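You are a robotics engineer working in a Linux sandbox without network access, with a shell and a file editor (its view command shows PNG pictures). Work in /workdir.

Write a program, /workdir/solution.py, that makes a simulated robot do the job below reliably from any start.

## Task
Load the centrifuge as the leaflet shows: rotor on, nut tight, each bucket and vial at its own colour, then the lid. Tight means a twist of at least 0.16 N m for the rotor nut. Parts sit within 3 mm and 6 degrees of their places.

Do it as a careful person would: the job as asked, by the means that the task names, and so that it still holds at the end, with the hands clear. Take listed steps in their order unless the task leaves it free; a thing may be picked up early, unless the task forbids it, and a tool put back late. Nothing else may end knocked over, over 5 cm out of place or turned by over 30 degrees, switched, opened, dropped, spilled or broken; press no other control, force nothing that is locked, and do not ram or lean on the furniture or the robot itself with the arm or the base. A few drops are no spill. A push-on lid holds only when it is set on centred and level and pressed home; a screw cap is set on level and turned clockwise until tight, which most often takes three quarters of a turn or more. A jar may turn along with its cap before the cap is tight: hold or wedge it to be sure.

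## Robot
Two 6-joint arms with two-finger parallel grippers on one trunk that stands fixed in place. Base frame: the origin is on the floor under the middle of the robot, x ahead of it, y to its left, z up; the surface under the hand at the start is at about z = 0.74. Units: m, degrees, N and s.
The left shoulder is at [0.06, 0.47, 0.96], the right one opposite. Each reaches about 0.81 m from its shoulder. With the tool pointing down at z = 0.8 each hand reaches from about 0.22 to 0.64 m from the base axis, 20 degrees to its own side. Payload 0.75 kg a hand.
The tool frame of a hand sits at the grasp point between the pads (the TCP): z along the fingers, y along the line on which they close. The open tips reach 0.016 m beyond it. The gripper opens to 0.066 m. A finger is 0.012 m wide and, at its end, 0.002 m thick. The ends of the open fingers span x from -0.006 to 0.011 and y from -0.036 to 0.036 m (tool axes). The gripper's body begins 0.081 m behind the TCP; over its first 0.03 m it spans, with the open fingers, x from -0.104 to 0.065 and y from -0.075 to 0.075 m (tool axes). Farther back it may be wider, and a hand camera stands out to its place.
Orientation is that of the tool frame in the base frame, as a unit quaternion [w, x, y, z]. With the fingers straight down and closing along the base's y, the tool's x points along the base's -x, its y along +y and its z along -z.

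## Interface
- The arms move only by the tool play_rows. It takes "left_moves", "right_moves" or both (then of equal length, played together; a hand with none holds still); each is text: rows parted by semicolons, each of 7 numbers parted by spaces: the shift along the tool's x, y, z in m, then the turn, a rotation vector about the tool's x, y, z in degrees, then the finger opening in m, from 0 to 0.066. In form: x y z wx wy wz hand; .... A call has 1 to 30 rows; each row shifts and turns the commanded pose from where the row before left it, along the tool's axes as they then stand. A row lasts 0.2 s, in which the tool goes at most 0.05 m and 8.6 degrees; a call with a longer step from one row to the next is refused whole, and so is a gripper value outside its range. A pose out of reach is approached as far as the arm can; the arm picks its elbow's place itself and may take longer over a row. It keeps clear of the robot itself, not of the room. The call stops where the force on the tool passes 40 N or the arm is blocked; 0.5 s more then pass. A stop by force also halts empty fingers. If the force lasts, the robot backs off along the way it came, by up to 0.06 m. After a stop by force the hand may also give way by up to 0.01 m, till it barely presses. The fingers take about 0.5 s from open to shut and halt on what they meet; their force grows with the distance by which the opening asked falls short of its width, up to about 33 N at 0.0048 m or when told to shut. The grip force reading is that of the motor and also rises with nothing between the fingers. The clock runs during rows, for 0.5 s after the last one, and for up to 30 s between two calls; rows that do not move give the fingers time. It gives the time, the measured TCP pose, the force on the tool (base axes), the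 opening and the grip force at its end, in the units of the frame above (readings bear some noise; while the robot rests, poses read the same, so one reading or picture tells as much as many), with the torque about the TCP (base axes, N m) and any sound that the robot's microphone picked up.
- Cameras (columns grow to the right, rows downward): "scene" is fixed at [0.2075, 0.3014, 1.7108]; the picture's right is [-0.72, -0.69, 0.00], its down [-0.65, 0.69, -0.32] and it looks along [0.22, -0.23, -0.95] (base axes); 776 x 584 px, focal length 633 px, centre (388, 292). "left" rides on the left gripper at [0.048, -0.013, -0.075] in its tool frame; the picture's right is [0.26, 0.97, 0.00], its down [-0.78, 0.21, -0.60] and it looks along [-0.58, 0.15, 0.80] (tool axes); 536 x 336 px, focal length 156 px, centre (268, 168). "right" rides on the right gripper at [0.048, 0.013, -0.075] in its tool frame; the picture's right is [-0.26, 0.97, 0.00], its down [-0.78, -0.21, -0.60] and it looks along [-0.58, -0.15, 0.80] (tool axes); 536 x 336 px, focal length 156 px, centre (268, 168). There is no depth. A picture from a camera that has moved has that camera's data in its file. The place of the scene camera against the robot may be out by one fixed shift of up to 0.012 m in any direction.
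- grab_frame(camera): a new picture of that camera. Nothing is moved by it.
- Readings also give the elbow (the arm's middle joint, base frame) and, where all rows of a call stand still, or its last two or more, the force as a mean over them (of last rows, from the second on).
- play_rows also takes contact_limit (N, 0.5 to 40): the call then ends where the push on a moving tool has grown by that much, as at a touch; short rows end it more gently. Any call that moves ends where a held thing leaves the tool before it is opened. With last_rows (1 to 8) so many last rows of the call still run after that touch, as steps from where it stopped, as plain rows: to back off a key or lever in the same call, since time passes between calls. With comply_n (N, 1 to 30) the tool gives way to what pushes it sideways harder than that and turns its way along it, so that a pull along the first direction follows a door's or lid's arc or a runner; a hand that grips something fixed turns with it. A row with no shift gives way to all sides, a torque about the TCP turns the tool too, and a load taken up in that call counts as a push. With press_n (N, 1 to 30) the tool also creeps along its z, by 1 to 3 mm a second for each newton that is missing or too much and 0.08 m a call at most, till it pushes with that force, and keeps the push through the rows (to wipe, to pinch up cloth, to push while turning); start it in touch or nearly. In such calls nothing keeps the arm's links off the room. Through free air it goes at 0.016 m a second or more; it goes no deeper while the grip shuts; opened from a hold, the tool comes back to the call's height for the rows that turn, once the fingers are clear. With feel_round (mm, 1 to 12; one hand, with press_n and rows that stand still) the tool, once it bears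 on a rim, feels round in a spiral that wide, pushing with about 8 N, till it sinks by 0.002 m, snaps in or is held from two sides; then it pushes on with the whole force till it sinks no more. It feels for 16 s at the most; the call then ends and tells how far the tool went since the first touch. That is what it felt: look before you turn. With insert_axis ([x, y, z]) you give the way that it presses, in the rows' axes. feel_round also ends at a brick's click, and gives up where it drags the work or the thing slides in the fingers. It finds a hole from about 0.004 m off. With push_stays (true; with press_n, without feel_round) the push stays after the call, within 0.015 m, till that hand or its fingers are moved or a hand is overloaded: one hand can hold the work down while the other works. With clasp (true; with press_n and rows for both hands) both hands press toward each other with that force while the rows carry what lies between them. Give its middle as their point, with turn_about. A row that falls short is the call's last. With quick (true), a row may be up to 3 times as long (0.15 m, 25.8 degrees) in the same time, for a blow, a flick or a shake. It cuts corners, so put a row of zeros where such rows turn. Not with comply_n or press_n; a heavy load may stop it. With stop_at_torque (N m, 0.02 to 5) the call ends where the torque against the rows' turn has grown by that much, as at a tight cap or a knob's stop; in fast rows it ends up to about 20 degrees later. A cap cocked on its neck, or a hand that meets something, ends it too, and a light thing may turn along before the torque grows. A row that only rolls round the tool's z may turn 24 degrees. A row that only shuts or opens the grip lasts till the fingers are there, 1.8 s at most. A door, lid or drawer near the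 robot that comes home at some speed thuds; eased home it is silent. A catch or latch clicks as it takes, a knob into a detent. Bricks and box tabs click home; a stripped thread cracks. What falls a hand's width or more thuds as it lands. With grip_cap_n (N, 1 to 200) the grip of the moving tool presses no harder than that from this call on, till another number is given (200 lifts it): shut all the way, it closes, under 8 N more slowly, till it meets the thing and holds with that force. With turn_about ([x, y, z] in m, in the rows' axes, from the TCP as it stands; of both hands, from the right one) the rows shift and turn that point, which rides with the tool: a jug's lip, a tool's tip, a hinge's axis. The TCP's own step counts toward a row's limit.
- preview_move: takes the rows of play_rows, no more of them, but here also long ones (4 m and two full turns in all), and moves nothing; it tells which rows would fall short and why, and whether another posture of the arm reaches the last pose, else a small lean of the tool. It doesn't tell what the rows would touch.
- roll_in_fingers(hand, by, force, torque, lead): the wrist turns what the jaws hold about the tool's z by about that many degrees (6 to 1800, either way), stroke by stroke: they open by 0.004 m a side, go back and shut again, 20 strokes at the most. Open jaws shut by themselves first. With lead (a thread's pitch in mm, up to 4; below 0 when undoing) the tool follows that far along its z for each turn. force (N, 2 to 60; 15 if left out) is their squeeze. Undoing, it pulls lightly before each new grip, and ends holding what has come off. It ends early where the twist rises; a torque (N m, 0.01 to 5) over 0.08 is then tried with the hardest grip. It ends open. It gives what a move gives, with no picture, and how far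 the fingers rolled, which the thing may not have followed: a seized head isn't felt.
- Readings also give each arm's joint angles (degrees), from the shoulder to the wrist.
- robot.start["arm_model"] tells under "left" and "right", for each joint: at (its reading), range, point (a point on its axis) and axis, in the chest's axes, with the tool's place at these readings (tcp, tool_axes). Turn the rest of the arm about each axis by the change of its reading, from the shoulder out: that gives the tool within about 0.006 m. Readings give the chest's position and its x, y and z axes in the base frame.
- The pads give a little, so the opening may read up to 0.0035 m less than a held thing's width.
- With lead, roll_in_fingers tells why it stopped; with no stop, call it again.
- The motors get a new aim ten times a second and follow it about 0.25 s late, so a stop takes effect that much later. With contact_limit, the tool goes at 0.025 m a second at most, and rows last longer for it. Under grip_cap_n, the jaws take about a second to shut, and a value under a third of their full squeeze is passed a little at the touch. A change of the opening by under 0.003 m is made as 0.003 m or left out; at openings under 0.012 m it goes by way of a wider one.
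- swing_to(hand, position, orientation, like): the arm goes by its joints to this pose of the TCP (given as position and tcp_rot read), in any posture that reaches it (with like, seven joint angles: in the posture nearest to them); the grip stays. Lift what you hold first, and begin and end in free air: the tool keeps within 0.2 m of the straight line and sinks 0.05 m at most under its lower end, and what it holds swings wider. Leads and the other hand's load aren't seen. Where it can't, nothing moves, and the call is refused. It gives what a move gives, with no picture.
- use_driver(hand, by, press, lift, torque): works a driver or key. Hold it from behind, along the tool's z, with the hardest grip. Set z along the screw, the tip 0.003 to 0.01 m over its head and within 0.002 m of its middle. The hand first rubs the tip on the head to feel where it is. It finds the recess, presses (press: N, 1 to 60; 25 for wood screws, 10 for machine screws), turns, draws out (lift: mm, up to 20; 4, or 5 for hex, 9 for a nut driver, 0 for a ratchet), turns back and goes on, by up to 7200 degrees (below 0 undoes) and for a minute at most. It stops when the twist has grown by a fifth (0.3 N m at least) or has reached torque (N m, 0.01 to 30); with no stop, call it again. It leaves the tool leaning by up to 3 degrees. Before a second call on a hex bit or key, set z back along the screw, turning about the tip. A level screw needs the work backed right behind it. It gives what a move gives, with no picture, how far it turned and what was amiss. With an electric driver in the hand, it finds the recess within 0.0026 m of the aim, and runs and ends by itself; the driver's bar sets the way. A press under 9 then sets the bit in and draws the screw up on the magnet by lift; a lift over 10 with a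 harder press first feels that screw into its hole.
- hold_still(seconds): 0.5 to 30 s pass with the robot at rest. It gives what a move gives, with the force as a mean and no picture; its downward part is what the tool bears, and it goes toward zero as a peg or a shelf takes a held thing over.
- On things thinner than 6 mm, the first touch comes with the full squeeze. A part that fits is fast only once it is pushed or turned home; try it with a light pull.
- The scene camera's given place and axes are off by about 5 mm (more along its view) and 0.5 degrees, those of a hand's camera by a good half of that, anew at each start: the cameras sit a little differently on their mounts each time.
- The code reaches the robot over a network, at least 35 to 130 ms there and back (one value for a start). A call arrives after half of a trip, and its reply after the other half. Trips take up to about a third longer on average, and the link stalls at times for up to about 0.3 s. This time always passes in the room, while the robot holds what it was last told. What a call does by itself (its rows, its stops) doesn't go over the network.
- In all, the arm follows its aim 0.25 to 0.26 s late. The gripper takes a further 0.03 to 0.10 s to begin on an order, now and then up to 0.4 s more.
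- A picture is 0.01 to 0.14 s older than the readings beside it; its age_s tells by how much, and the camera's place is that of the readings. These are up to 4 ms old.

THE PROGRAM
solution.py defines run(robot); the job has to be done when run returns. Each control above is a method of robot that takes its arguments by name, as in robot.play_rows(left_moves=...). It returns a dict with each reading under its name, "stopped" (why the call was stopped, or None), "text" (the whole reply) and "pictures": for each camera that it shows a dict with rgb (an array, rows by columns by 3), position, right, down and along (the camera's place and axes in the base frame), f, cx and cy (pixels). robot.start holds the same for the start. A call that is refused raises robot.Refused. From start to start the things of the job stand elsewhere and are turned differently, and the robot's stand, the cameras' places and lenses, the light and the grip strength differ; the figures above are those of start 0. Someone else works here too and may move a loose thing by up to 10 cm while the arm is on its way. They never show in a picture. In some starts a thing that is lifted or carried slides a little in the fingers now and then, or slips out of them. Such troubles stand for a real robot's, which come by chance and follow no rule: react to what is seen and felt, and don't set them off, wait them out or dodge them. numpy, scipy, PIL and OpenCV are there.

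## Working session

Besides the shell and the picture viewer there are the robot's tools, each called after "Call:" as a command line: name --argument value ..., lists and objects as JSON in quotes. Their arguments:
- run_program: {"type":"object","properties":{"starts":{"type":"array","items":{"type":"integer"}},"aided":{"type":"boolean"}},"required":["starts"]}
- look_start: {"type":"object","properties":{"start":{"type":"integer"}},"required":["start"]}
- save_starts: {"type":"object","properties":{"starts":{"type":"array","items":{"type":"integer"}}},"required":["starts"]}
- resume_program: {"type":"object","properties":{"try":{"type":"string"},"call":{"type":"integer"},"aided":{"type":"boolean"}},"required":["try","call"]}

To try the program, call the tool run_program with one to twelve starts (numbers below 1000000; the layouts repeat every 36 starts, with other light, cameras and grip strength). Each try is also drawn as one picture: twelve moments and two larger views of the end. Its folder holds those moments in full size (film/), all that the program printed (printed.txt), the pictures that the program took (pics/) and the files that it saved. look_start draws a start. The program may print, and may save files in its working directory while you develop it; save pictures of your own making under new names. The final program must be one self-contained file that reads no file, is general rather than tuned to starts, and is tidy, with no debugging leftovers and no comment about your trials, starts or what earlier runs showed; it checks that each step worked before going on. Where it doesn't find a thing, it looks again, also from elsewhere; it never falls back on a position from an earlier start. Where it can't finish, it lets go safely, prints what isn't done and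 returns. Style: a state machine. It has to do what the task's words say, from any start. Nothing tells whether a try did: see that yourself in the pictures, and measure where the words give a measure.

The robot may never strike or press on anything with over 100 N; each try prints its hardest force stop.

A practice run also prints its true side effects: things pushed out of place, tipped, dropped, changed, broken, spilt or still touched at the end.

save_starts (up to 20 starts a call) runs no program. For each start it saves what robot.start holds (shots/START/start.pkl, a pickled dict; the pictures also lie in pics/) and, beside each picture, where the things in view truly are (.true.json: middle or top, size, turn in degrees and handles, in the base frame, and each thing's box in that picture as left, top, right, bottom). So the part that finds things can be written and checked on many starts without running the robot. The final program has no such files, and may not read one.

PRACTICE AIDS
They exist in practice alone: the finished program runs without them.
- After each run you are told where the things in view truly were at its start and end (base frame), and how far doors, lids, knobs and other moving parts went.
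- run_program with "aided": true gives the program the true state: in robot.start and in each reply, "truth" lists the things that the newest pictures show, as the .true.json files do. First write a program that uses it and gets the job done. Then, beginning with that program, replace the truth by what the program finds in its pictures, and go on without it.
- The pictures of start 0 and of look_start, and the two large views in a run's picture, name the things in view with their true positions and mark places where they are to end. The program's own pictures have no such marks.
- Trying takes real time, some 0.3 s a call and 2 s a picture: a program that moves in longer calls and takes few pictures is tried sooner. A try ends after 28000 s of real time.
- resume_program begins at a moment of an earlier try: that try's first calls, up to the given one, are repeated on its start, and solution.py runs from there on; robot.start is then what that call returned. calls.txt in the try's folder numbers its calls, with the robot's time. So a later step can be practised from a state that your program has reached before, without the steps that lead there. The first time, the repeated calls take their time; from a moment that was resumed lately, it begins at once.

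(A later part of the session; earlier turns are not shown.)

View /workdir/view/a.png

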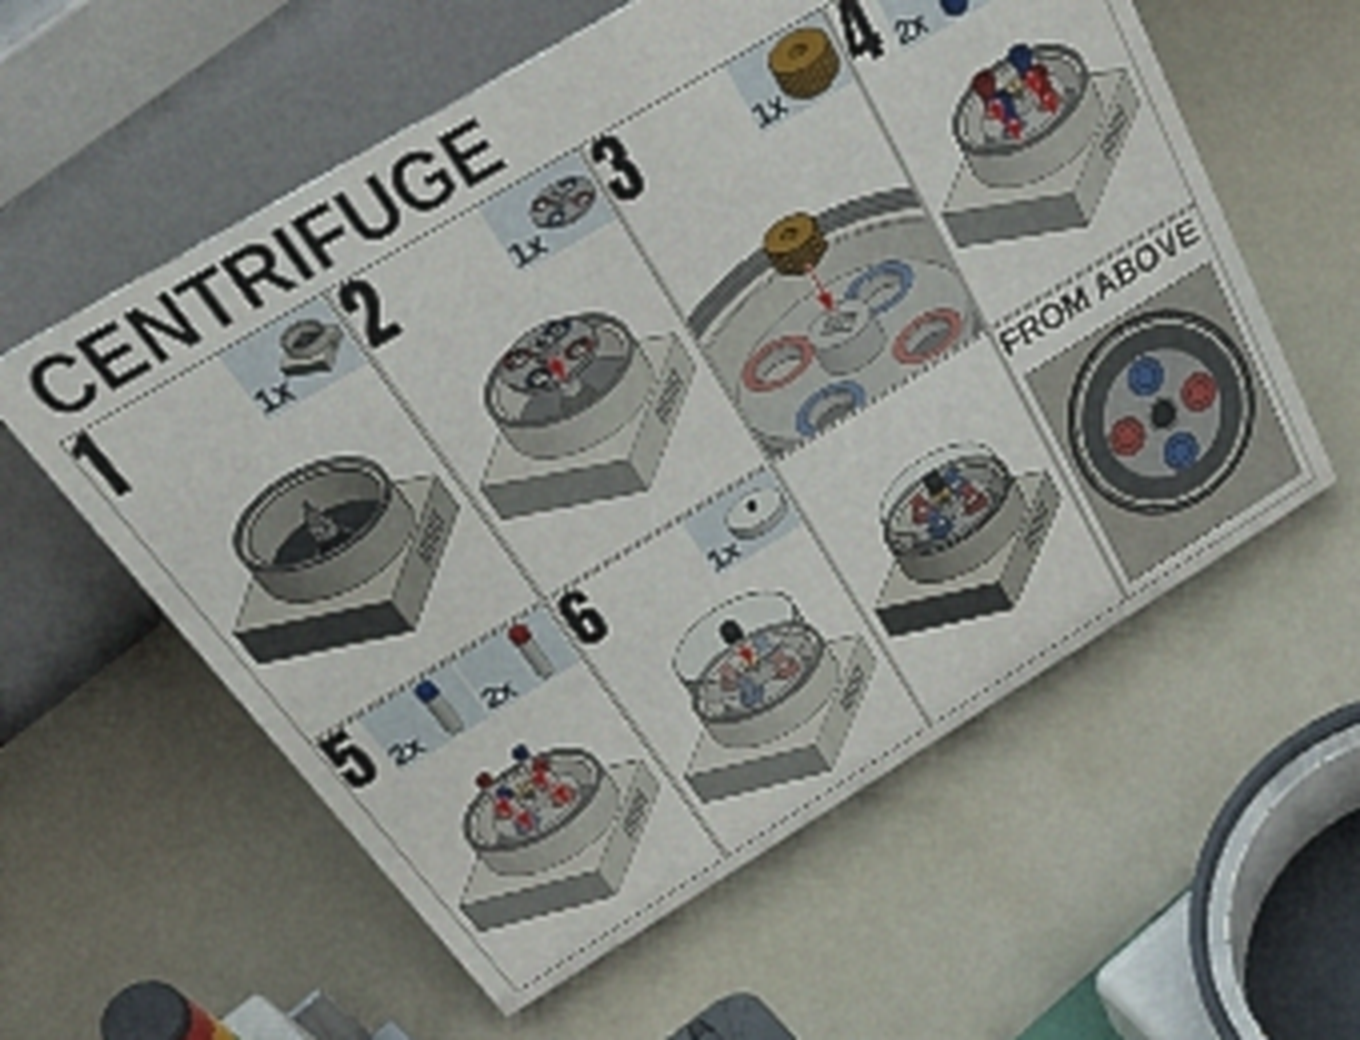

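View /workdir/view/b.png

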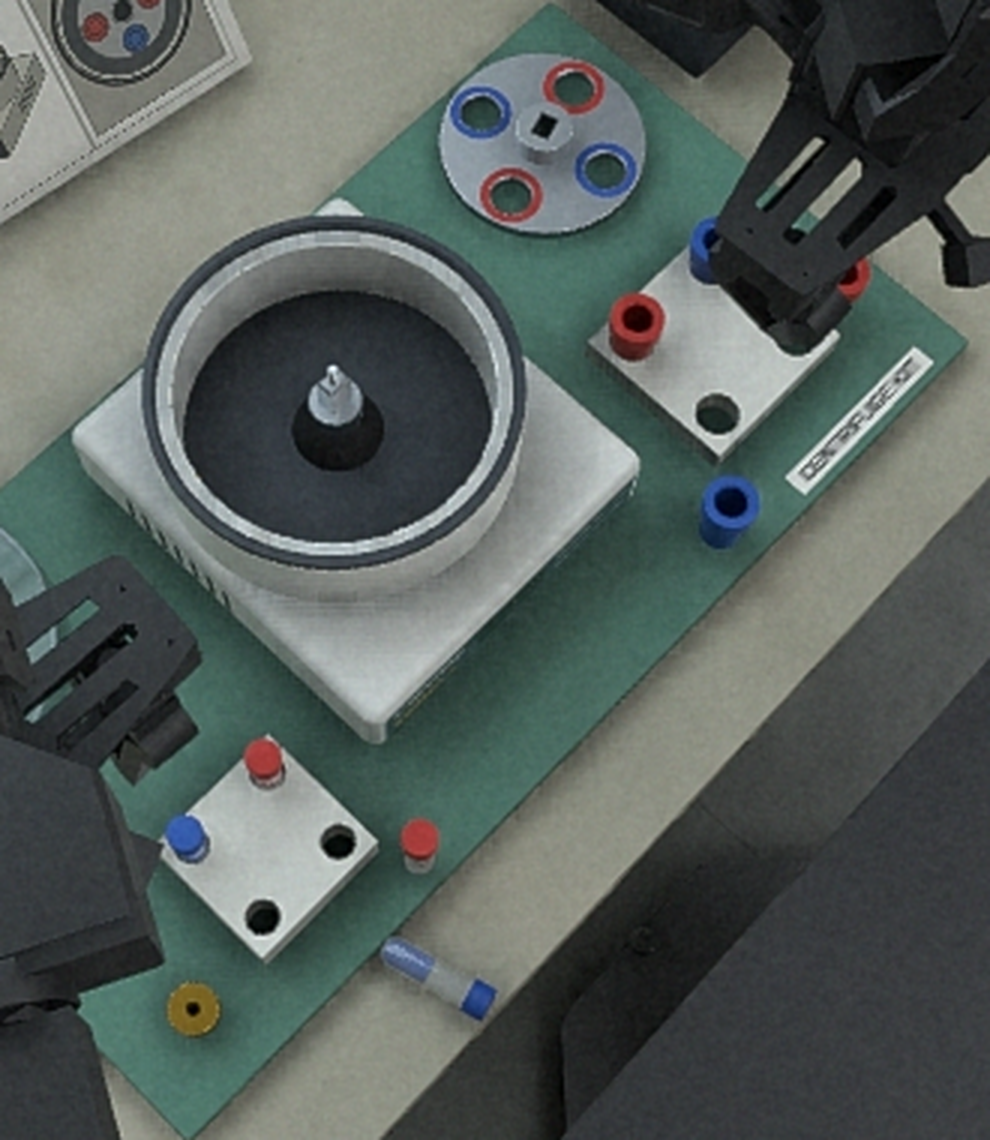

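```bash
cd /workdir; python3 - <<'E'
import json, pickle, numpy as np
from PIL import Image, ImageDraw
for s in range(36):
    th={}
    st=pickle.load(open(f'shots/{s}/start.pkl','rb'))
    seen=[]
    for c in ['scene','left','right']:
        for t in json.load(open(f'shots/{s}/pics/000_{c}.true.json'))['things']:
            k=(t['name'],tuple(t['centre']))
            if k not in th: th[k]=t
    print('== start',s,'scene cam',st['pictures']['scene']['position'],st['pictures']['scene']['f'],st['pictures']['left']['f'],st['left_position'],st['right_position'])
    for k in sorted(th):
        t=th[k]
        if any(w in t['name'] for w in ['centrifuge','rotor','bucket','vial','kit']):
            print('  ',t['name'],t['centre'],t.get('yaw'),t.get('tilt'),t.get('foot_top_z'), t.get('size') if s<3 else '')
    print('   other:',[ (k[0]) for k in sorted(th) if not any(w in k[0] for w in ['centrifuge','rotor','bucket','vial','kit'])])
for g in range(6):
    M=Image.new('RGB',(776*3,584*2))
    for i in range(6):
        s=g*6+i
        im=Image.open(f'shots/{s}/pics/000_scene.png').convert('RGB')
        ImageDraw.Draw(im).text((5,5),str(s),fill='yellow')
        M.paste(im,((i%3)*776,(i//3)*584))
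    M.save(f'view/m{g}.png')
E
```

```text
== start 0 scene cam [0.2075 0.3014 1.7108] 632.9 156.1 [0.3947, 0.2952, 1.0286] [0.341, -0.0895, 1.0218]
   blue bucket [0.325, -0.066, 0.773] 125.0 0 [0.75, 0.796] [0.029, 0.029, 0.046]
   blue bucket [0.429, -0.176, 0.773] 89.0 0 [0.75, 0.796] [0.029, 0.029, 0.046]
   blue vial [0.273, 0.209, 0.748] 112.0 88 [0.737, 0.76] [0.018, 0.018, 0.06]
   blue vial [0.402, 0.249, 0.78] 89.0 0 [0.75, 0.81] [0.018, 0.018, 0.06]
   centrifuge lid [0.58, 0.287, 0.778] -66.0 6 [0.738, 0.817] [0.172, 0.172, 0.057]
   green kit board [0.462, 0.049, 0.758] -91.0 0 [0.74, 0.776] [0.6, 0.32, 0.036]
   red bucket [0.368, -0.208, 0.773] 36.0 0 [0.75, 0.796] [0.029, 0.029, 0.046]
   red bucket [0.43, -0.111, 0.773] 89.0 0 [0.75, 0.796] [0.029, 0.029, 0.046]
   red vial [0.319, 0.174, 0.78] 133.0 0 [0.75, 0.81] [0.018, 0.018, 0.06]
   red vial [0.402, 0.197, 0.78] 89.0 0 [0.75, 0.81] [0.018, 0.018, 0.06]
   rotor [0.553, -0.174, 0.762] -74.0 0 [0.75, 0.774] [0.118, 0.118, 0.024]
   rotor nut [0.347, 0.304, 0.758] -148.0 0 [0.75, 0.766] [0.026, 0.026, 0.016]
   white centrifuge [0.484, 0.048, 0.814] -91.0 0 [0.75, 0.878] [0.2, 0.225, 0.128]
   other: ['green lead', 'label feeder', 'sample label']
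== start 1 scene cam [ 0.0138 -1.2324  1.7213] 802.3 156.1 [0.3717, 0.1905, 1.02] [0.3472, -0.0606, 1.0195]
   blue bucket [0.372, -0.068, 0.773] 2.0 0 [0.75, 0.796] [0.029, 0.029, 0.046]
   blue bucket [0.471, -0.169, 0.773] 88.0 0 [0.75, 0.796] [0.029, 0.029, 0.046]
   blue vial [0.379, 0.251, 0.78] -28.0 0 [0.75, 0.81] [0.018, 0.018, 0.06]
   blue vial [0.452, 0.257, 0.78] 88.0 0 [0.75, 0.81] [0.018, 0.018, 0.06]
   centrifuge lid [0.578, 0.291, 0.778] -98.0 0 [0.75, 0.807] [0.172, 0.172, 0.057]
   green kit board [0.508, 0.055, 0.758] -92.0 0 [0.74, 0.776] [0.6, 0.32, 0.036]
   red bucket [0.369, -0.183, 0.773] -165.0 0 [0.75, 0.796] [0.029, 0.029, 0.046]
   red bucket [0.473, -0.104, 0.773] 88.0 0 [0.75, 0.796] [0.029, 0.029, 0.046]
   red vial [0.363, 0.216, 0.78] -68.0 0 [0.75, 0.81] [0.018, 0.018, 0.06]
   red vial [0.45, 0.205, 0.78] 88.0 0 [0.75, 0.81] [0.018, 0.018, 0.06]
   rotor [0.575, -0.129, 0.762] 98.0 0 [0.75, 0.774] [0.118, 0.118, 0.024]
   rotor nut [0.423, 0.368, 0.753] 160.0 90 [0.735, 0.77] [0.026, 0.026, 0.016]
   white centrifuge [0.53, 0.054, 0.814] -92.0 0 [0.75, 0.878] [0.2, 0.225, 0.128]
   other: ['sample label']
== start 2 scene cam [ 0.3562 -0.2099  1.7704] 712.0 156.1 [0.3218, 0.1465, 1.0194] [0.3203, -0.147, 1.0217]
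   blue bucket [0.351, -0.172, 0.773] 15.0 0 [0.75, 0.796] [0.029, 0.029, 0.046]
   blue bucket [0.444, -0.292, 0.773] 162.0 0 [0.75, 0.796] [0.029, 0.029, 0.046]
   blue vial [0.399, 0.241, 0.78] 49.0 0 [0.75, 0.81] [0.018, 0.018, 0.06]
   blue vial [0.433, 0.2, 0.78] 90.0 0 [0.75, 0.81] [0.018, 0.018, 0.06]
   centrifuge lid [0.589, 0.257, 0.778] 87.0 6 [0.736, 0.819] [0.172, 0.172, 0.057]
   green kit board [0.495, 0.0, 0.758] -90.0 0 [0.74, 0.776] [0.6, 0.32, 0.036]
   red bucket [0.345, -0.244, 0.773] -128.0 0 [0.75, 0.796] [0.029, 0.029, 0.046]
   red bucket [0.465, -0.16, 0.773] 90.0 0 [0.75, 0.796] [0.029, 0.029, 0.046]
   red vial [0.324, 0.173, 0.77] -168.0 0 [0.74, 0.8] [0.018, 0.018, 0.06]
   red vial [0.433, 0.148, 0.78] 90.0 0 [0.75, 0.81] [0.018, 0.018, 0.06]
   rotor [0.61, -0.207, 0.762] -3.0 0 [0.75, 0.774] [0.118, 0.118, 0.024]
   rotor nut [0.429, 0.31, 0.75] -38.0 21 [0.736, 0.764] [0.026, 0.026, 0.016]
   white centrifuge [0.518, 0.0, 0.814] -90.0 0 [0.75, 0.878] [0.2, 0.225, 0.128]
   other: ['sample label']
== start 3 scene cam [ 0.3389 -0.1618  1.7835] 680.1 156.1 [0.4002, 0.2363, 1.0357] [0.2863, -0.0394, 1.0441]
   blue bucket [0.379, -0.093, 0.773] 94.0 0 [0.75, 0.796] 
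   blue bucket [0.445, -0.154, 0.773] 94.0 0 [0.75, 0.796] 
   blue vial [0.325, 0.308, 0.78] 43.0 0 [0.75, 0.81] 
   blue vial [0.384, 0.268, 0.78] 94.0 0 [0.75, 0.81] 
   centrifuge lid [0.529, 0.294, 0.778] 90.0 0 [0.75, 0.807] 
   green kit board [0.46, 0.073, 0.758] -86.0 0 [0.74, 0.776] 
   red bucket [0.306, -0.221, 0.763] 44.0 0 [0.74, 0.786] 
   red bucket [0.441, -0.089, 0.773] 94.0 0 [0.75, 0.796] 
   red vial [0.26, 0.198, 0.748] -91.0 88 [0.735, 0.762] 
   red vial [0.388, 0.216, 0.78] 94.0 0 [0.75, 0.81] 
   rotor [0.588, -0.122, 0.762] 155.0 0 [0.75, 0.774] 
   rotor nut [0.367, 0.329, 0.758] 94.0 0 [0.75, 0.766] 
   white centrifuge [0.482, 0.074, 0.814] -86.0 0 [0.75, 0.878] 
   other: ['green lead', 'sample label']
== start 4 scene cam [ 0.3748 -0.2634  1.7315] 723.3 156.1 [0.3655, 0.2027, 1.033] [0.3279, -0.1296, 1.0356]
   blue bucket [0.351, -0.133, 0.753] 175.0 83 [0.736, 0.771] 
   blue bucket [0.52, -0.219, 0.773] 95.0 0 [0.75, 0.796] 
   blue vial [0.367, 0.216, 0.78] -70.0 0 [0.75, 0.81] 
   blue vial [0.453, 0.202, 0.78] 95.0 0 [0.75, 0.81] 
   centrifuge lid [0.581, 0.224, 0.778] 95.0 0 [0.75, 0.807] 
   green kit board [0.531, 0.008, 0.758] -85.0 0 [0.74, 0.776] 
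   red bucket [0.432, -0.236, 0.773] -112.0 0 [0.75, 0.796] 
   red bucket [0.515, -0.154, 0.773] 95.0 0 [0.75, 0.796] 
   red vial [0.348, 0.169, 0.77] 147.0 0 [0.74, 0.8] 
   red vial [0.457, 0.15, 0.78] 95.0 0 [0.75, 0.81] 
   rotor [0.636, -0.184, 0.762] -50.0 0 [0.75, 0.774] 
   rotor nut [0.375, 0.305, 0.752] 160.0 48 [0.733, 0.771] 
   white centrifuge [0.554, 0.01, 0.814] -85.0 0 [0.75, 0.878] 
   other: ['green lead', 'sample label']
== start 5 scene cam [ 0.2116 -0.2044  2.1415] 802.3 156.1 [0.371, 0.1899, 1.0252] [0.2628, -0.1197, 1.0722]
   blue bucket [0.34, -0.175, 0.763] 111.0 0 [0.74, 0.786] 
   blue bucket [0.482, -0.225, 0.773] 90.0 0 [0.75, 0.796] 
   blue vial [0.354, 0.252, 0.78] 26.0 0 [0.75, 0.81] 
   blue vial [0.447, 0.2, 0.78] 90.0 0 [0.75, 0.81] 
   centrifuge lid [0.645, 0.244, 0.776] -166.0 5 [0.738, 0.815] 
   green kit board [0.51, 0.0, 0.758] -90.0 0 [0.74, 0.776] 
   red bucket [0.426, -0.255, 0.773] 112.0 0 [0.75, 0.796] 
   red bucket [0.482, -0.16, 0.773] 90.0 0 [0.75, 0.796] 
   red vial [0.351, 0.132, 0.78] -40.0 0 [0.75, 0.81] 
   red vial [0.447, 0.148, 0.78] 90.0 0 [0.75, 0.81] 
   rotor [0.6, -0.199, 0.762] -55.0 0 [0.75, 0.774] 
   rotor nut [0.412, 0.268, 0.758] -155.0 0 [0.75, 0.766] 
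   white centrifuge [0.533, 0.001, 0.814] -90.0 0 [0.75, 0.878] 
   other: ['green lead']
== start 6 scene cam [0.0486 1.0356 1.5498] 802.3 156.1 [0.373, 0.2503, 1.0701] [0.3496, -0.0401, 0.9948]
   blue bucket [0.389, -0.075, 0.773] -30.0 0 [0.75, 0.796] 
   blue bucket [0.453, -0.194, 0.773] -36.0 0 [0.75, 0.796] 
   blue vial [0.361, 0.284, 0.78] 120.0 0 [0.75, 0.81] 
   blue vial [0.444, 0.313, 0.78] 8.0 0 [0.75, 0.81] 
   centrifuge lid [0.579, 0.28, 0.778] 91.0 0 [0.75, 0.807] 
   green kit board [0.514, 0.068, 0.758] -89.0 0 [0.74, 0.776] 
   red bucket [0.391, -0.18, 0.773] -127.0 0 [0.75, 0.796] 
   red bucket [0.486, -0.092, 0.773] 91.0 0 [0.75, 0.796] 
   red vial [0.371, 0.239, 0.78] -90.0 0 [0.75, 0.81] 
   red vial [0.45, 0.215, 0.78] 91.0 0 [0.75, 0.81] 
   rotor [0.664, -0.154, 0.762] -54.0 0 [0.75, 0.774] 
   rotor nut [0.386, 0.36, 0.758] -49.0 0 [0.75, 0.766] 
   white centrifuge [0.536, 0.068, 0.814] -89.0 0 [0.75, 0.878] 
   other: ['sample label']
== start 7 scene cam [0.0768 0.0845 1.7479] 669.0 156.1 [0.3009, 0.1858, 1.0763] [0.3418, -0.0851, 1.0288]
   blue bucket [0.326, -0.064, 0.773] -100.0 0 [0.75, 0.796] 
   blue bucket [0.365, -0.205, 0.773] 149.0 0 [0.75, 0.796] 
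   blue vial [0.309, 0.244, 0.78] -160.0 0 [0.75, 0.81] 
   blue vial [0.39, 0.299, 0.78] 106.0 0 [0.75, 0.81] 
   centrifuge lid [0.545, 0.288, 0.778] -60.0 0 [0.75, 0.807] 
   green kit board [0.445, 0.05, 0.758] -90.0 0 [0.74, 0.776] 
   red bucket [0.29, -0.233, 0.773] 130.0 0 [0.75, 0.796] 
   red bucket [0.415, -0.11, 0.773] 90.0 0 [0.75, 0.796] 
   red vial [0.273, 0.203, 0.77] 4.0 0 [0.74, 0.8] 
   red vial [0.383, 0.198, 0.78] 90.0 0 [0.75, 0.81] 
   rotor [0.564, -0.171, 0.762] -138.0 0 [0.75, 0.774] 
   rotor nut [0.304, 0.365, 0.748] 115.0 0 [0.74, 0.756] 
   white centrifuge [0.467, 0.05, 0.814] -90.0 0 [0.75, 0.878] 
   other: ['label feeder', 'sample label']
== start 8 scene cam [ 0.2659 -0.3161  1.727 ] 694.5 156.1 [0.2712, 0.0999, 1.0716] [0.3115, -0.1665, 1.0539]
   blue bucket [0.302, -0.203, 0.773] 84.0 0 [0.75, 0.796] 
   blue bucket [0.398, -0.296, 0.773] 63.0 0 [0.75, 0.796] 
   blue vial [0.331, 0.163, 0.78] 88.0 0 [0.75, 0.81] 
   blue vial [0.368, 0.191, 0.78] 113.0 0 [0.75, 0.81] 
   centrifuge lid [0.545, 0.186, 0.778] 63.0 0 [0.75, 0.807] 
   green kit board [0.437, -0.04, 0.758] -92.0 0 [0.74, 0.776] 
   red bucket [0.319, -0.378, 0.753] -11.0 83 [0.733, 0.772] 
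   red bucket [0.403, -0.199, 0.773] 88.0 0 [0.75, 0.796] 
   red vial [0.271, 0.135, 0.77] 60.0 0 [0.74, 0.8] 
   red vial [0.363, 0.087, 0.78] 157.0 0 [0.75, 0.81] 
   rotor [0.552, -0.269, 0.762] -106.0 0 [0.75, 0.774] 
   rotor nut [0.389, 0.248, 0.758] -16.0 0 [0.75, 0.766] 
   white centrifuge [0.46, -0.04, 0.814] -92.0 0 [0.75, 0.878] 
   other: ['sample label']
== start 9 scene cam [0.3684 0.1155 1.778 ] 739.2 156.1 [0.322, 0.145, 1.0174] [0.3224, -0.1428, 0.9973]
   blue bucket [0.383, -0.137, 0.773] -112.0 0 [0.75, 0.796] 
   blue bucket [0.485, -0.263, 0.773] -98.0 0 [0.75, 0.796] 
   blue vial [0.443, 0.239, 0.78] 84.0 0 [0.75, 0.81] 
   blue vial [0.492, 0.233, 0.78] 84.0 0 [0.75, 0.81] 
   centrifuge lid [0.623, 0.23, 0.778] 84.0 0 [0.75, 0.807] 
   green kit board [0.532, 0.027, 0.758] -96.0 0 [0.74, 0.776] 
   red bucket [0.329, -0.219, 0.763] 81.0 0 [0.74, 0.786] 
   red bucket [0.484, -0.128, 0.773] 84.0 0 [0.75, 0.796] 
   red vial [0.373, 0.177, 0.77] 34.0 0 [0.74, 0.8] 
   red vial [0.486, 0.181, 0.78] 84.0 0 [0.75, 0.81] 
   rotor [0.616, -0.2, 0.762] 103.0 0 [0.75, 0.774] 
   rotor nut [0.416, 0.303, 0.758] -3.0 0 [0.75, 0.766] 
   white centrifuge [0.554, 0.025, 0.814] -96.0 0 [0.75, 0.878] 
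   other: ['sample label']
== start 10 scene cam [ 0.3016 -0.2707  1.7147] 685.9 156.1 [0.397, 0.1925, 0.9967] [0.3353, -0.1076, 0.9967]
   blue bucket [0.38, -0.193, 0.773] 147.0 0 [0.75, 0.796] 
   blue bucket [0.447, -0.283, 0.773] 21.0 0 [0.75, 0.796] 
   blue vial [0.326, 0.203, 0.77] 71.0 0 [0.74, 0.8] 
   blue vial [0.442, 0.237, 0.78] 110.0 0 [0.75, 0.81] 
   centrifuge lid [0.569, 0.244, 0.778] 170.0 0 [0.75, 0.807] 
   green kit board [0.5, -0.006, 0.758] -89.0 0 [0.74, 0.776] 
   red bucket [0.394, -0.288, 0.773] -57.0 0 [0.75, 0.796] 
   red bucket [0.472, -0.166, 0.773] 91.0 0 [0.75, 0.796] 
   red vial [0.385, 0.14, 0.78] 91.0 0 [0.75, 0.81] 
   red vial [0.432, 0.118, 0.78] 111.0 0 [0.75, 0.81] 
   rotor [0.599, -0.229, 0.762] -105.0 0 [0.75, 0.774] 
   rotor nut [0.321, 0.285, 0.748] 174.0 0 [0.74, 0.756] 
   white centrifuge [0.522, -0.006, 0.814] -89.0 0 [0.75, 0.878] 
   other: ['green lead', 'sample label']
== start 11 scene cam [0.3064 0.8088 1.4   ] 702.7 156.1 [0.2866, 0.2087, 1.1265] [0.3512, -0.0246, 0.995]
   blue bucket [0.284, -0.026, 0.773] -95.0 0 [0.75, 0.796] 
   blue bucket [0.379, -0.168, 0.773] -8.0 0 [0.75, 0.796] 
   blue vial [0.288, 0.349, 0.748] 80.0 88 [0.737, 0.76] 
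   blue vial [0.414, 0.314, 0.78] 84.0 0 [0.75, 0.81] 
   centrifuge lid [0.544, 0.311, 0.778] 84.0 0 [0.75, 0.807] 
   green kit board [0.454, 0.109, 0.758] -96.0 0 [0.74, 0.776] 
   red bucket [0.323, -0.167, 0.773] -8.0 0 [0.75, 0.796] 
   red bucket [0.408, -0.047, 0.773] 84.0 0 [0.75, 0.796] 
   red vial [0.318, 0.287, 0.78] -111.0 0 [0.75, 0.81] 
   red vial [0.408, 0.262, 0.78] 84.0 0 [0.75, 0.81] 
   rotor [0.566, -0.099, 0.762] -158.0 0 [0.75, 0.774] 
   rotor nut [0.349, 0.367, 0.758] -156.0 0 [0.75, 0.766] 
   white centrifuge [0.477, 0.106, 0.814] -96.0 0 [0.75, 0.878] 
   other: ['brown mailer left inner wall', 'label feeder', 'sample label']
== start 12 scene cam [ 0.3187 -0.1098  1.7613] 615.0 156.1 [0.3243, 0.1403, 1.0343] [0.3062, -0.1769, 1.1126]
   blue bucket [0.385, -0.172, 0.773] 8.0 0 [0.75, 0.796] 
   blue bucket [0.432, -0.265, 0.773] 91.0 0 [0.75, 0.796] 
   blue vial [0.288, 0.137, 0.77] -10.0 0 [0.74, 0.8] 
   blue vial [0.395, 0.159, 0.78] 91.0 0 [0.75, 0.81] 
   centrifuge lid [0.525, 0.172, 0.778] 91.0 0 [0.75, 0.807] 
   green kit board [0.459, -0.04, 0.758] -89.0 0 [0.74, 0.776] 
   red bucket [0.359, -0.329, 0.773] -101.0 0 [0.75, 0.796] 
   red bucket [0.431, -0.2, 0.773] 91.0 0 [0.75, 0.796] 
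   red vial [0.285, 0.085, 0.77] 122.0 0 [0.74, 0.8] 
   red vial [0.396, 0.107, 0.78] 91.0 0 [0.75, 0.81] 
   rotor [0.55, -0.239, 0.762] -54.0 0 [0.75, 0.774] 
   rotor nut [0.311, 0.198, 0.758] 130.0 0 [0.75, 0.766] 
   white centrifuge [0.482, -0.04, 0.814] -89.0 0 [0.75, 0.878] 
   other: ['green lead']
== start 13 scene cam [ 3.1130e-01 -1.8000e-03  1.8025e+00] 627.2 156.1 [0.3755, 0.2981, 1.0996] [0.3381, -0.098, 0.9961]
   blue bucket [0.266, -0.131, 0.753] 104.0 83 [0.73, 0.775] 
   blue bucket [0.421, -0.164, 0.773] 88.0 0 [0.75, 0.796] 
   blue vial [0.328, 0.285, 0.78] -112.0 0 [0.75, 0.81] 
   blue vial [0.406, 0.261, 0.78] 88.0 0 [0.75, 0.81] 
   centrifuge lid [0.56, 0.284, 0.778] -79.0 0 [0.75, 0.807] 
   green kit board [0.46, 0.059, 0.758] -92.0 0 [0.74, 0.776] 
   red bucket [0.322, -0.233, 0.773] -74.0 0 [0.75, 0.796] 
   red bucket [0.452, -0.096, 0.773] 120.0 0 [0.75, 0.796] 
   red vial [0.292, 0.225, 0.77] -126.0 0 [0.74, 0.8] 
   red vial [0.348, 0.166, 0.78] -154.0 0 [0.75, 0.81] 
   rotor [0.571, -0.161, 0.762] -37.0 0 [0.75, 0.774] 
   rotor nut [0.423, 0.347, 0.758] 144.0 0 [0.75, 0.766] 
   white centrifuge [0.483, 0.058, 0.814] -92.0 0 [0.75, 0.878] 
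   other: ['brown mailer left inner wall', 'label feeder', 'sample label']
== start 14 scene cam [0.3307 0.363  1.745 ] 632.8 156.1 [0.2929, 0.1981, 1.1243] [0.3379, -0.0995, 1.0337]
   blue bucket [0.293, -0.096, 0.773] 153.0 0 [0.75, 0.796] 
   blue bucket [0.411, -0.247, 0.773] -44.0 0 [0.75, 0.796] 
   blue vial [0.333, 0.25, 0.78] 90.0 0 [0.75, 0.81] 
   blue vial [0.383, 0.25, 0.78] 90.0 0 [0.75, 0.81] 
   centrifuge lid [0.607, 0.283, 0.776] -65.0 5 [0.739, 0.813] 
   green kit board [0.445, 0.05, 0.758] -90.0 0 [0.74, 0.776] 
   red bucket [0.315, -0.19, 0.773] -153.0 0 [0.75, 0.796] 
   red bucket [0.415, -0.11, 0.773] 90.0 0 [0.75, 0.796] 
   red vial [0.309, 0.214, 0.78] 105.0 0 [0.75, 0.81] 
   red vial [0.402, 0.176, 0.78] 11.0 0 [0.75, 0.81] 
   rotor [0.554, -0.154, 0.762] -42.0 0 [0.75, 0.774] 
   rotor nut [0.355, 0.344, 0.758] 149.0 0 [0.75, 0.766] 
   white centrifuge [0.468, 0.05, 0.814] -90.0 0 [0.75, 0.878] 
   other: ['brown mailer left inner wall', 'label feeder', 'sample label']
== start 15 scene cam [ 0.3241 -0.2037  1.722 ] 672.7 156.1 [0.3955, 0.2848, 1.0606] [0.3445, -0.0725, 1.0171]
   blue bucket [0.322, -0.134, 0.773] -3.0 0 [0.75, 0.796] 
   blue bucket [0.42, -0.176, 0.773] 94.0 0 [0.75, 0.796] 
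   blue vial [0.263, 0.308, 0.78] -136.0 0 [0.75, 0.81] 
   blue vial [0.357, 0.277, 0.78] -121.0 0 [0.75, 0.81] 
   centrifuge lid [0.489, 0.265, 0.778] 94.0 0 [0.75, 0.807] 
   green kit board [0.435, 0.05, 0.758] -86.0 0 [0.74, 0.776] 
   red bucket [0.368, -0.227, 0.773] -90.0 0 [0.75, 0.796] 
< truncated lines 234-292 >
....796] 
   red bucket [0.41, -0.255, 0.773] 94.0 0 [0.75, 0.796] 
   red vial [0.373, 0.012, 0.758] -84.0 88 [0.747, 0.77] 
   red vial [0.405, 0.05, 0.759] 138.0 88 [0.745, 0.772] 
   rotor [0.531, -0.287, 0.762] -51.0 0 [0.75, 0.774] 
   rotor nut [0.34, 0.199, 0.758] -131.0 0 [0.75, 0.766] 
   white centrifuge [0.452, -0.092, 0.814] -86.0 0 [0.75, 0.878] 
   other: ['green lead', 'label feeder', 'sample label']
== start 20 scene cam [ 0.3213 -0.1065  1.7684] 643.3 156.1 [0.3564, 0.2179, 1.0541] [0.3496, -0.0457, 0.996]
   blue bucket [0.306, -0.084, 0.773] 132.0 0 [0.75, 0.796] 
   blue bucket [0.423, -0.225, 0.773] 10.0 0 [0.75, 0.796] 
   blue vial [0.348, 0.322, 0.78] 113.0 0 [0.75, 0.81] 
   blue vial [0.419, 0.271, 0.78] 86.0 0 [0.75, 0.81] 
   centrifuge lid [0.549, 0.273, 0.778] 86.0 0 [0.75, 0.807] 
   green kit board [0.467, 0.067, 0.758] -94.0 0 [0.74, 0.776] 
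   red bucket [0.36, -0.151, 0.773] 86.0 0 [0.75, 0.796] 
   red bucket [0.458, -0.118, 0.773] 83.0 0 [0.75, 0.796] 
   red vial [0.328, 0.209, 0.78] 98.0 0 [0.75, 0.81] 
   red vial [0.415, 0.219, 0.78] 86.0 0 [0.75, 0.81] 
   rotor [0.597, -0.161, 0.762] 142.0 0 [0.75, 0.774] 
   rotor nut [0.431, 0.348, 0.758] 85.0 0 [0.75, 0.766] 
   white centrifuge [0.489, 0.066, 0.814] -94.0 0 [0.75, 0.878] 
   other: ['label feeder', 'sample label']
== start 21 scene cam [ 0.3701 -0.2818  1.7773] 705.2 156.1 [0.3358, 0.2493, 1.08] [0.2851, -0.0417, 1.0503]
   blue bucket [0.37, -0.055, 0.773] -70.0 0 [0.75, 0.796] 
   blue bucket [0.391, -0.216, 0.773] 57.0 0 [0.75, 0.796] 
   blue vial [0.366, 0.313, 0.78] 137.0 0 [0.75, 0.81] 
   blue vial [0.475, 0.316, 0.78] 73.0 0 [0.75, 0.81] 
   centrifuge lid [0.615, 0.293, 0.777] -2.0 6 [0.737, 0.818] 
   green kit board [0.471, 0.069, 0.758] -94.0 0 [0.74, 0.776] 
   red bucket [0.296, -0.18, 0.773] 157.0 0 [0.75, 0.796] 
   red bucket [0.43, -0.089, 0.773] 86.0 0 [0.75, 0.796] 
   red vial [0.357, 0.188, 0.78] 73.0 0 [0.75, 0.81] 
   red vial [0.474, 0.218, 0.78] 35.0 0 [0.75, 0.81] 
   rotor [0.544, -0.137, 0.762] -59.0 0 [0.75, 0.774] 
   rotor nut [0.365, 0.363, 0.758] -88.0 0 [0.75, 0.766] 
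   white centrifuge [0.493, 0.067, 0.814] -94.0 0 [0.75, 0.878] 
   other: ['sample label']
== start 22 scene cam [0.2102 0.0651 2.1362] 749.7 156.1 [0.3024, 0.3225, 1.0547] [0.2871, -0.0272, 1.0511]
   blue bucket [0.304, 0.059, 0.773] -17.0 0 [0.75, 0.796] 
   blue bucket [0.394, -0.13, 0.773] -176.0 0 [0.75, 0.796] 
   blue vial [0.268, 0.333, 0.77] -176.0 0 [0.74, 0.8] 
   blue vial [0.377, 0.356, 0.78] 89.0 0 [0.75, 0.81] 
   centrifuge lid [0.507, 0.364, 0.778] 89.0 0 [0.75, 0.807] 
   green kit board [0.435, 0.155, 0.758] -91.0 0 [0.74, 0.776] 
   red bucket [0.286, -0.09, 0.773] 138.0 0 [0.75, 0.796] 
   red bucket [0.401, -0.004, 0.773] 89.0 0 [0.75, 0.796] 
   red vial [0.309, 0.262, 0.78] -97.0 0 [0.75, 0.81] 
   red vial [0.376, 0.304, 0.78] 89.0 0 [0.75, 0.81] 
   rotor [0.572, -0.038, 0.762] 9.0 0 [0.75, 0.774] 
   rotor nut [0.301, 0.414, 0.758] -25.0 0 [0.75, 0.766] 
   white centrifuge [0.457, 0.154, 0.814] -91.0 0 [0.75, 0.878] 
   other: ['label feeder', 'sample label']
== start 23 scene cam [ 0.2172 -0.3701  2.045 ] 802.3 156.1 [0.3301, 0.1242, 0.9973] [0.3297, -0.1246, 0.997]
   blue bucket [0.468, -0.171, 0.773] 86.0 0 [0.75, 0.796] 
   blue bucket [0.562, -0.268, 0.773] 91.0 0 [0.75, 0.796] 
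   blue vial [0.393, 0.189, 0.748] 86.0 88 [0.735, 0.762] 
   blue vial [0.522, 0.156, 0.78] 91.0 0 [0.75, 0.81] 
   centrifuge lid [0.649, 0.191, 0.778] 175.0 0 [0.75, 0.807] 
   green kit board [0.587, -0.043, 0.758] -89.0 0 [0.74, 0.776] 
   red bucket [0.456, -0.321, 0.773] -125.0 0 [0.75, 0.796] 
   red bucket [0.561, -0.203, 0.773] 91.0 0 [0.75, 0.796] 
   red vial [0.41, 0.116, 0.77] 103.0 0 [0.74, 0.8] 
   red vial [0.516, 0.081, 0.78] -173.0 0 [0.75, 0.81] 
   rotor [0.679, -0.241, 0.762] -54.0 0 [0.75, 0.774] 
   rotor nut [0.43, 0.237, 0.758] -18.0 0 [0.75, 0.766] 
   white centrifuge [0.61, -0.042, 0.814] -89.0 0 [0.75, 0.878] 
   other: []
== start 24 scene cam [0.3052 0.29   1.755 ] 638.3 156.1 [0.3172, 0.1547, 1.051] [0.3452, -0.0717, 0.9956]
   blue bucket [0.379, -0.101, 0.773] 88.0 0 [0.75, 0.796] 
   blue bucket [0.406, -0.28, 0.753] 8.0 83 [0.73, 0.775] 
   blue vial [0.341, 0.301, 0.78] -49.0 0 [0.75, 0.81] 
   blue vial [0.42, 0.258, 0.78] 88.0 0 [0.75, 0.81] 
   centrifuge lid [0.55, 0.265, 0.778] 88.0 0 [0.75, 0.807] 
   green kit board [0.476, 0.056, 0.758] -92.0 0 [0.74, 0.776] 
   red bucket [0.32, -0.131, 0.773] 132.0 0 [0.75, 0.796] 
   red bucket [0.441, -0.103, 0.773] 88.0 0 [0.75, 0.796] 
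   red vial [0.346, 0.237, 0.78] -155.0 0 [0.75, 0.81] 
   red vial [0.418, 0.206, 0.78] 88.0 0 [0.75, 0.81] 
   rotor [0.606, -0.151, 0.762] 29.0 0 [0.75, 0.774] 
   rotor nut [0.359, 0.344, 0.758] -32.0 0 [0.75, 0.766] 
   white centrifuge [0.498, 0.055, 0.814] -92.0 0 [0.75, 0.878] 
   other: ['label feeder', 'sample label']
== start 25 scene cam [ 0.3356 -0.1754  1.7459] 646.9 156.1 [0.3293, 0.2581, 1.0932] [0.3418, -0.0835, 0.9953]
   blue bucket [0.356, -0.096, 0.773] 89.0 0 [0.75, 0.796] 
   blue bucket [0.417, -0.162, 0.773] 89.0 0 [0.75, 0.796] 
   blue vial [0.31, 0.31, 0.78] 170.0 0 [0.75, 0.81] 
   blue vial [0.392, 0.264, 0.78] 89.0 0 [0.75, 0.81] 
   centrifuge lid [0.522, 0.272, 0.778] 89.0 0 [0.75, 0.807] 
   green kit board [0.451, 0.062, 0.758] -91.0 0 [0.74, 0.776] 
   red bucket [0.383, -0.223, 0.773] -80.0 0 [0.75, 0.796] 
   red bucket [0.418, -0.097, 0.773] 89.0 0 [0.75, 0.796] 
   red vial [0.28, 0.205, 0.77] 40.0 0 [0.74, 0.8] 
   red vial [0.391, 0.212, 0.78] 89.0 0 [0.75, 0.81] 
   rotor [0.592, -0.116, 0.762] -3.0 0 [0.75, 0.774] 
   rotor nut [0.365, 0.327, 0.758] 120.0 0 [0.75, 0.766] 
   white centrifuge [0.473, 0.062, 0.814] -91.0 0 [0.75, 0.878] 
   other: ['brown mailer left inner wall', 'label feeder', 'sample label']
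== start 26 scene cam [0.3821 0.3824 1.7251] 619.8 156.1 [0.3496, 0.2287, 1.0197] [0.3501, -0.041, 1.0219]
   blue bucket [0.34, -0.035, 0.773] -178.0 0 [0.75, 0.796] 
   blue bucket [0.464, -0.134, 0.773] 89.0 0 [0.75, 0.796] 
   blue vial [0.386, 0.292, 0.78] 89.0 0 [0.75, 0.81] 
   blue vial [0.436, 0.291, 0.78] 89.0 0 [0.75, 0.81] 
   centrifuge lid [0.566, 0.301, 0.778] 89.0 0 [0.75, 0.807] 
   green kit board [0.496, 0.091, 0.758] -91.0 0 [0.74, 0.776] 
   red bucket [0.289, -0.161, 0.753] 95.0 83 [0.733, 0.772] 
   red bucket [0.464, -0.069, 0.773] 89.0 0 [0.75, 0.796] 
   red vial [0.341, 0.236, 0.78] 107.0 0 [0.75, 0.81] 
   red vial [0.43, 0.216, 0.78] 20.0 0 [0.75, 0.81] 
   rotor [0.582, -0.11, 0.762] -56.0 0 [0.75, 0.774] 
   rotor nut [0.446, 0.352, 0.758] -56.0 0 [0.75, 0.766] 
   white centrifuge [0.518, 0.091, 0.814] -91.0 0 [0.75, 0.878] 
   other: ['green lead', 'label feeder', 'sample label']
== start 27 scene cam [ 0.362  -0.0211  1.8081] 548.7 156.1 [0.3694, 0.3256, 1.1211] [0.3461, -0.0662, 0.996]
   blue bucket [0.314, 0.016, 0.763] 44.0 0 [0.74, 0.786] 
   blue bucket [0.401, -0.144, 0.773] -164.0 0 [0.75, 0.796] 
   blue vial [0.375, 0.363, 0.78] 66.0 0 [0.75, 0.81] 
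   blue vial [0.461, 0.322, 0.78] 84.0 0 [0.75, 0.81] 
   centrifuge lid [0.591, 0.318, 0.778] 84.0 0 [0.75, 0.807] 
   green kit board [0.5, 0.116, 0.758] -96.0 0 [0.74, 0.776] 
   red bucket [0.328, -0.134, 0.773] -4.0 0 [0.75, 0.796] 
   red bucket [0.452, -0.039, 0.773] 84.0 0 [0.75, 0.796] 
   red vial [0.33, 0.305, 0.748] 81.0 88 [0.735, 0.762] 
   red vial [0.387, 0.245, 0.78] 171.0 0 [0.75, 0.81] 
   rotor [0.565, -0.092, 0.762] -61.0 0 [0.75, 0.774] 
   rotor nut [0.418, 0.402, 0.758] -36.0 0 [0.75, 0.766] 
   white centrifuge [0.522, 0.114, 0.814] -96.0 0 [0.75, 0.878] 
   other: ['brown mailer left inner wall', 'label feeder', 'sample label']
== start 28 scene cam [0.4215 0.3872 1.7141] 604.5 156.1 [0.3133, 0.164, 1.053] [0.3323, -0.1174, 0.9969]
   blue bucket [0.355, -0.108, 0.773] 89.0 0 [0.75, 0.796] 
   blue bucket [0.392, -0.231, 0.773] 131.0 0 [0.75, 0.796] 
   blue vial [0.34, 0.252, 0.78] 89.0 0 [0.75, 0.81] 
   blue vial [0.436, 0.222, 0.78] -129.0 0 [0.75, 0.81] 
   centrifuge lid [0.602, 0.295, 0.776] 10.0 5 [0.738, 0.814] 
   green kit board [0.449, 0.051, 0.758] -91.0 0 [0.74, 0.776] 
   red bucket [0.335, -0.216, 0.773] 62.0 0 [0.75, 0.796] 
   red bucket [0.417, -0.109, 0.773] 89.0 0 [0.75, 0.796] 
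   red vial [0.311, 0.188, 0.78] -46.0 0 [0.75, 0.81] 
   red vial [0.389, 0.2, 0.78] 89.0 0 [0.75, 0.81] 
   rotor [0.534, -0.15, 0.762] -56.0 0 [0.75, 0.774] 
   rotor nut [0.377, 0.314, 0.758] 89.0 0 [0.75, 0.766] 
   white centrifuge [0.472, 0.051, 0.814] -91.0 0 [0.75, 0.878] 
   other: ['brown mailer left inner wall', 'label feeder', 'sample label']
== start 29 scene cam [ 0.2825 -0.2617  1.7743] 657.8 156.1 [0.2825, 0.0571, 1.0722] [0.2988, -0.1894, 1.1229]
   blue bucket [0.365, -0.268, 0.773] -177.0 0 [0.75, 0.796] 
   blue bucket [0.433, -0.364, 0.773] 92.0 0 [0.75, 0.796] 
   blue vial [0.367, 0.123, 0.78] 120.0 0 [0.75, 0.81] 
   blue vial [0.389, 0.06, 0.78] 92.0 0 [0.75, 0.81] 
   centrifuge lid [0.53, 0.096, 0.778] -15.0 0 [0.75, 0.807] 
   green kit board [0.457, -0.138, 0.758] -88.0 0 [0.74, 0.776] 
   red bucket [0.263, -0.345, 0.753] -76.0 83 [0.73, 0.775] 
   red bucket [0.431, -0.299, 0.773] 92.0 0 [0.75, 0.796] 
   red vial [0.295, 0.0, 0.78] -77.0 0 [0.75, 0.81] 
   red vial [0.391, 0.008, 0.78] 92.0 0 [0.75, 0.81] 
   rotor [0.55, -0.335, 0.762] -53.0 0 [0.75, 0.774] 
   rotor nut [0.359, 0.168, 0.752] -6.0 49 [0.735, 0.769] 
   white centrifuge [0.479, -0.137, 0.814] -88.0 0 [0.75, 0.878] 
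   other: []
== start 30 scene cam [ 0.369  -0.0652  1.8062] 593.2 156.1 [0.3152, 0.2746, 1.0932] [0.2818, -0.0613, 1.0623]
   blue bucket [0.365, -0.035, 0.773] 65.0 0 [0.75, 0.796] 
   blue bucket [0.464, -0.155, 0.773] -135.0 0 [0.75, 0.796] 
   blue vial [0.35, 0.314, 0.78] 150.0 0 [0.75, 0.81] 
   blue vial [0.442, 0.309, 0.78] 90.0 0 [0.75, 0.81] 
   centrifuge lid [0.589, 0.34, 0.778] -152.0 0 [0.75, 0.807] 
   green kit board [0.505, 0.109, 0.758] -90.0 0 [0.74, 0.776] 
   red bucket [0.366, -0.169, 0.773] -46.0 0 [0.75, 0.796] 
   red bucket [0.475, -0.051, 0.773] 90.0 0 [0.75, 0.796] 
   red vial [0.392, 0.257, 0.78] 90.0 0 [0.75, 0.81] 
   red vial [0.442, 0.257, 0.78] 90.0 0 [0.75, 0.81] 
   rotor [0.6, -0.077, 0.762] -170.0 0 [0.75, 0.774] 
   rotor nut [0.416, 0.39, 0.758] -163.0 0 [0.75, 0.766] 
   white centrifuge [0.527, 0.11, 0.814] -90.0 0 [0.75, 0.878] 
   other: []
== start 31 scene cam [ 0.2261 -0.3376  1.7427] 693.3 156.1 [0.2848, 0.0476, 1.0458] [0.3216, -0.2672, 1.0916]
   blue bucket [0.327, -0.324, 0.773] 134.0 0 [0.75, 0.796] 
   blue bucket [0.438, -0.377, 0.773] 91.0 0 [0.75, 0.796] 
   blue vial [0.309, 0.078, 0.78] -36.0 0 [0.75, 0.81] 
   blue vial [0.403, 0.048, 0.78] 91.0 0 [0.75, 0.81] 
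   centrifuge lid [0.601, 0.081, 0.777] -19.0 6 [0.736, 0.818] 
   green kit board [0.466, -0.151, 0.758] -89.0 0 [0.74, 0.776] 
   red bucket [0.421, -0.444, 0.773] -15.0 0 [0.75, 0.796] 
   red bucket [0.471, -0.325, 0.773] -22.0 0 [0.75, 0.796] 
   red vial [0.334, -0.038, 0.78] -72.0 0 [0.75, 0.81] 
   red vial [0.403, -0.004, 0.78] 91.0 0 [0.75, 0.81] 
   rotor [0.575, -0.377, 0.762] 79.0 0 [0.75, 0.774] 
   rotor nut [0.354, 0.113, 0.758] -99.0 0 [0.75, 0.766] 
   white centrifuge [0.489, -0.151, 0.814] -89.0 0 [0.75, 0.878] 
   other: ['sample label']
== start 32 scene cam [ 0.3348 -0.2035  1.7953] 660.9 156.1 [0.268, 0.1087, 1.0723] [0.3261, -0.1342, 1.0326]
   blue bucket [0.366, -0.207, 0.773] -160.0 0 [0.75, 0.796] 
   blue bucket [0.473, -0.273, 0.773] 91.0 0 [0.75, 0.796] 
   blue vial [0.272, 0.132, 0.77] -3.0 0 [0.74, 0.8] 
   blue vial [0.437, 0.152, 0.78] 91.0 0 [0.75, 0.81] 
   centrifuge lid [0.609, 0.198, 0.778] -176.0 6 [0.736, 0.819] 
   green kit board [0.501, -0.048, 0.758] -89.0 0 [0.74, 0.776] 
   red bucket [0.413, -0.32, 0.773] 91.0 0 [0.75, 0.796] 
   red bucket [0.473, -0.208, 0.773] 91.0 0 [0.75, 0.796] 
   red vial [0.352, 0.088, 0.78] 0.0 0 [0.75, 0.81] 
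   red vial [0.437, 0.1, 0.78] 91.0 0 [0.75, 0.81] 
   rotor [0.591, -0.247, 0.762] -54.0 0 [0.75, 0.774] 
   rotor nut [0.441, 0.242, 0.758] 126.0 0 [0.75, 0.766] 
   white centrifuge [0.523, -0.048, 0.814] -89.0 0 [0.75, 0.878] 
   other: ['sample label']
== start 33 scene cam [ 0.2928 -0.2804  1.7241] 702.8 156.1 [0.3112, 0.1683, 1.1024] [0.326, -0.1343, 0.9969]
   blue bucket [0.368, -0.181, 0.773] 93.0 0 [0.75, 0.796] 
   blue bucket [0.468, -0.252, 0.773] 91.0 0 [0.75, 0.796] 
   blue vial [0.322, 0.238, 0.77] -160.0 0 [0.74, 0.8] 
   blue vial [0.397, 0.209, 0.78] -27.0 0 [0.75, 0.81] 
   centrifuge lid [0.56, 0.186, 0.778] 91.0 0 [0.75, 0.807] 
   green kit board [0.495, -0.026, 0.758] -89.0 0 [0.74, 0.776] 
   red bucket [0.412, -0.287, 0.773] -54.0 0 [0.75, 0.796] 
   red bucket [0.467, -0.187, 0.773] 91.0 0 [0.75, 0.796] 
   red vial [0.302, 0.153, 0.748] -96.0 88 [0.735, 0.762] 
   red vial [0.431, 0.121, 0.78] 91.0 0 [0.75, 0.81] 
   rotor [0.586, -0.225, 0.762] -54.0 0 [0.75, 0.774] 
   rotor nut [0.409, 0.261, 0.758] 97.0 0 [0.75, 0.766] 
   white centrifuge [0.518, -0.026, 0.814] -89.0 0 [0.75, 0.878] 
   other: ['sample label']
== start 34 scene cam [0.3192 0.1085 1.7404] 533.4 156.1 [0.3349, 0.1111, 1.0453] [0.3093, -0.1708, 1.0717]
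   blue bucket [0.345, -0.189, 0.773] 26.0 0 [0.75, 0.796] 
   blue bucket [0.461, -0.349, 0.753] -120.0 83 [0.735, 0.772] 
   blue vial [0.334, 0.216, 0.78] 151.0 0 [0.75, 0.81] 
   blue vial [0.431, 0.189, 0.78] 91.0 0 [0.75, 0.81] 
   centrifuge lid [0.56, 0.203, 0.778] 91.0 0 [0.75, 0.807] 
   green kit board [0.497, -0.009, 0.758] -89.0 0 [0.74, 0.776] 
   red bucket [0.427, -0.267, 0.773] 87.0 0 [0.75, 0.796] 
   red bucket [0.471, -0.17, 0.773] 91.0 0 [0.75, 0.796] 
   red vial [0.338, 0.113, 0.78] 49.0 0 [0.75, 0.81] 
   red vial [0.432, 0.137, 0.78] 91.0 0 [0.75, 0.81] 
   rotor [0.59, -0.207, 0.762] -54.0 0 [0.75, 0.774] 
   rotor nut [0.416, 0.251, 0.758] 91.0 0 [0.75, 0.766] 
   white centrifuge [0.52, -0.009, 0.814] -89.0 0 [0.75, 0.878] 
   other: ['sample label']
== start 35 scene cam [0.1332 0.4395 2.0304] 802.3 156.1 [0.3111, 0.28, 1.1108] [0.2878, -0.0186, 1.0432]
   blue bucket [0.373, 0.016, 0.773] -55.0 0 [0.75, 0.796] 
   blue bucket [0.463, -0.074, 0.773] 89.0 0 [0.75, 0.796] 
   blue vial [0.353, 0.343, 0.78] 54.0 0 [0.75, 0.81] 
   blue vial [0.437, 0.352, 0.78] 89.0 0 [0.75, 0.81] 
   centrifuge lid [0.585, 0.375, 0.778] -109.0 0 [0.75, 0.807] 
   green kit board [0.496, 0.151, 0.758] -91.0 0 [0.74, 0.776] 
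   red bucket [0.433, -0.145, 0.773] -75.0 0 [0.75, 0.796] 
   red bucket [0.464, -0.009, 0.773] 89.0 0 [0.75, 0.796] 
   red vial [0.326, 0.298, 0.77] -130.0 0 [0.74, 0.8] 
   red vial [0.436, 0.3, 0.78] 89.0 0 [0.75, 0.81] 
   rotor [0.57, -0.062, 0.762] -18.0 0 [0.75, 0.774] 
   rotor nut [0.329, 0.442, 0.75] -79.0 20 [0.737, 0.763] 
   white centrifuge [0.519, 0.151, 0.814] -91.0 0 [0.75, 0.878] 
   other: ['sample label']
```

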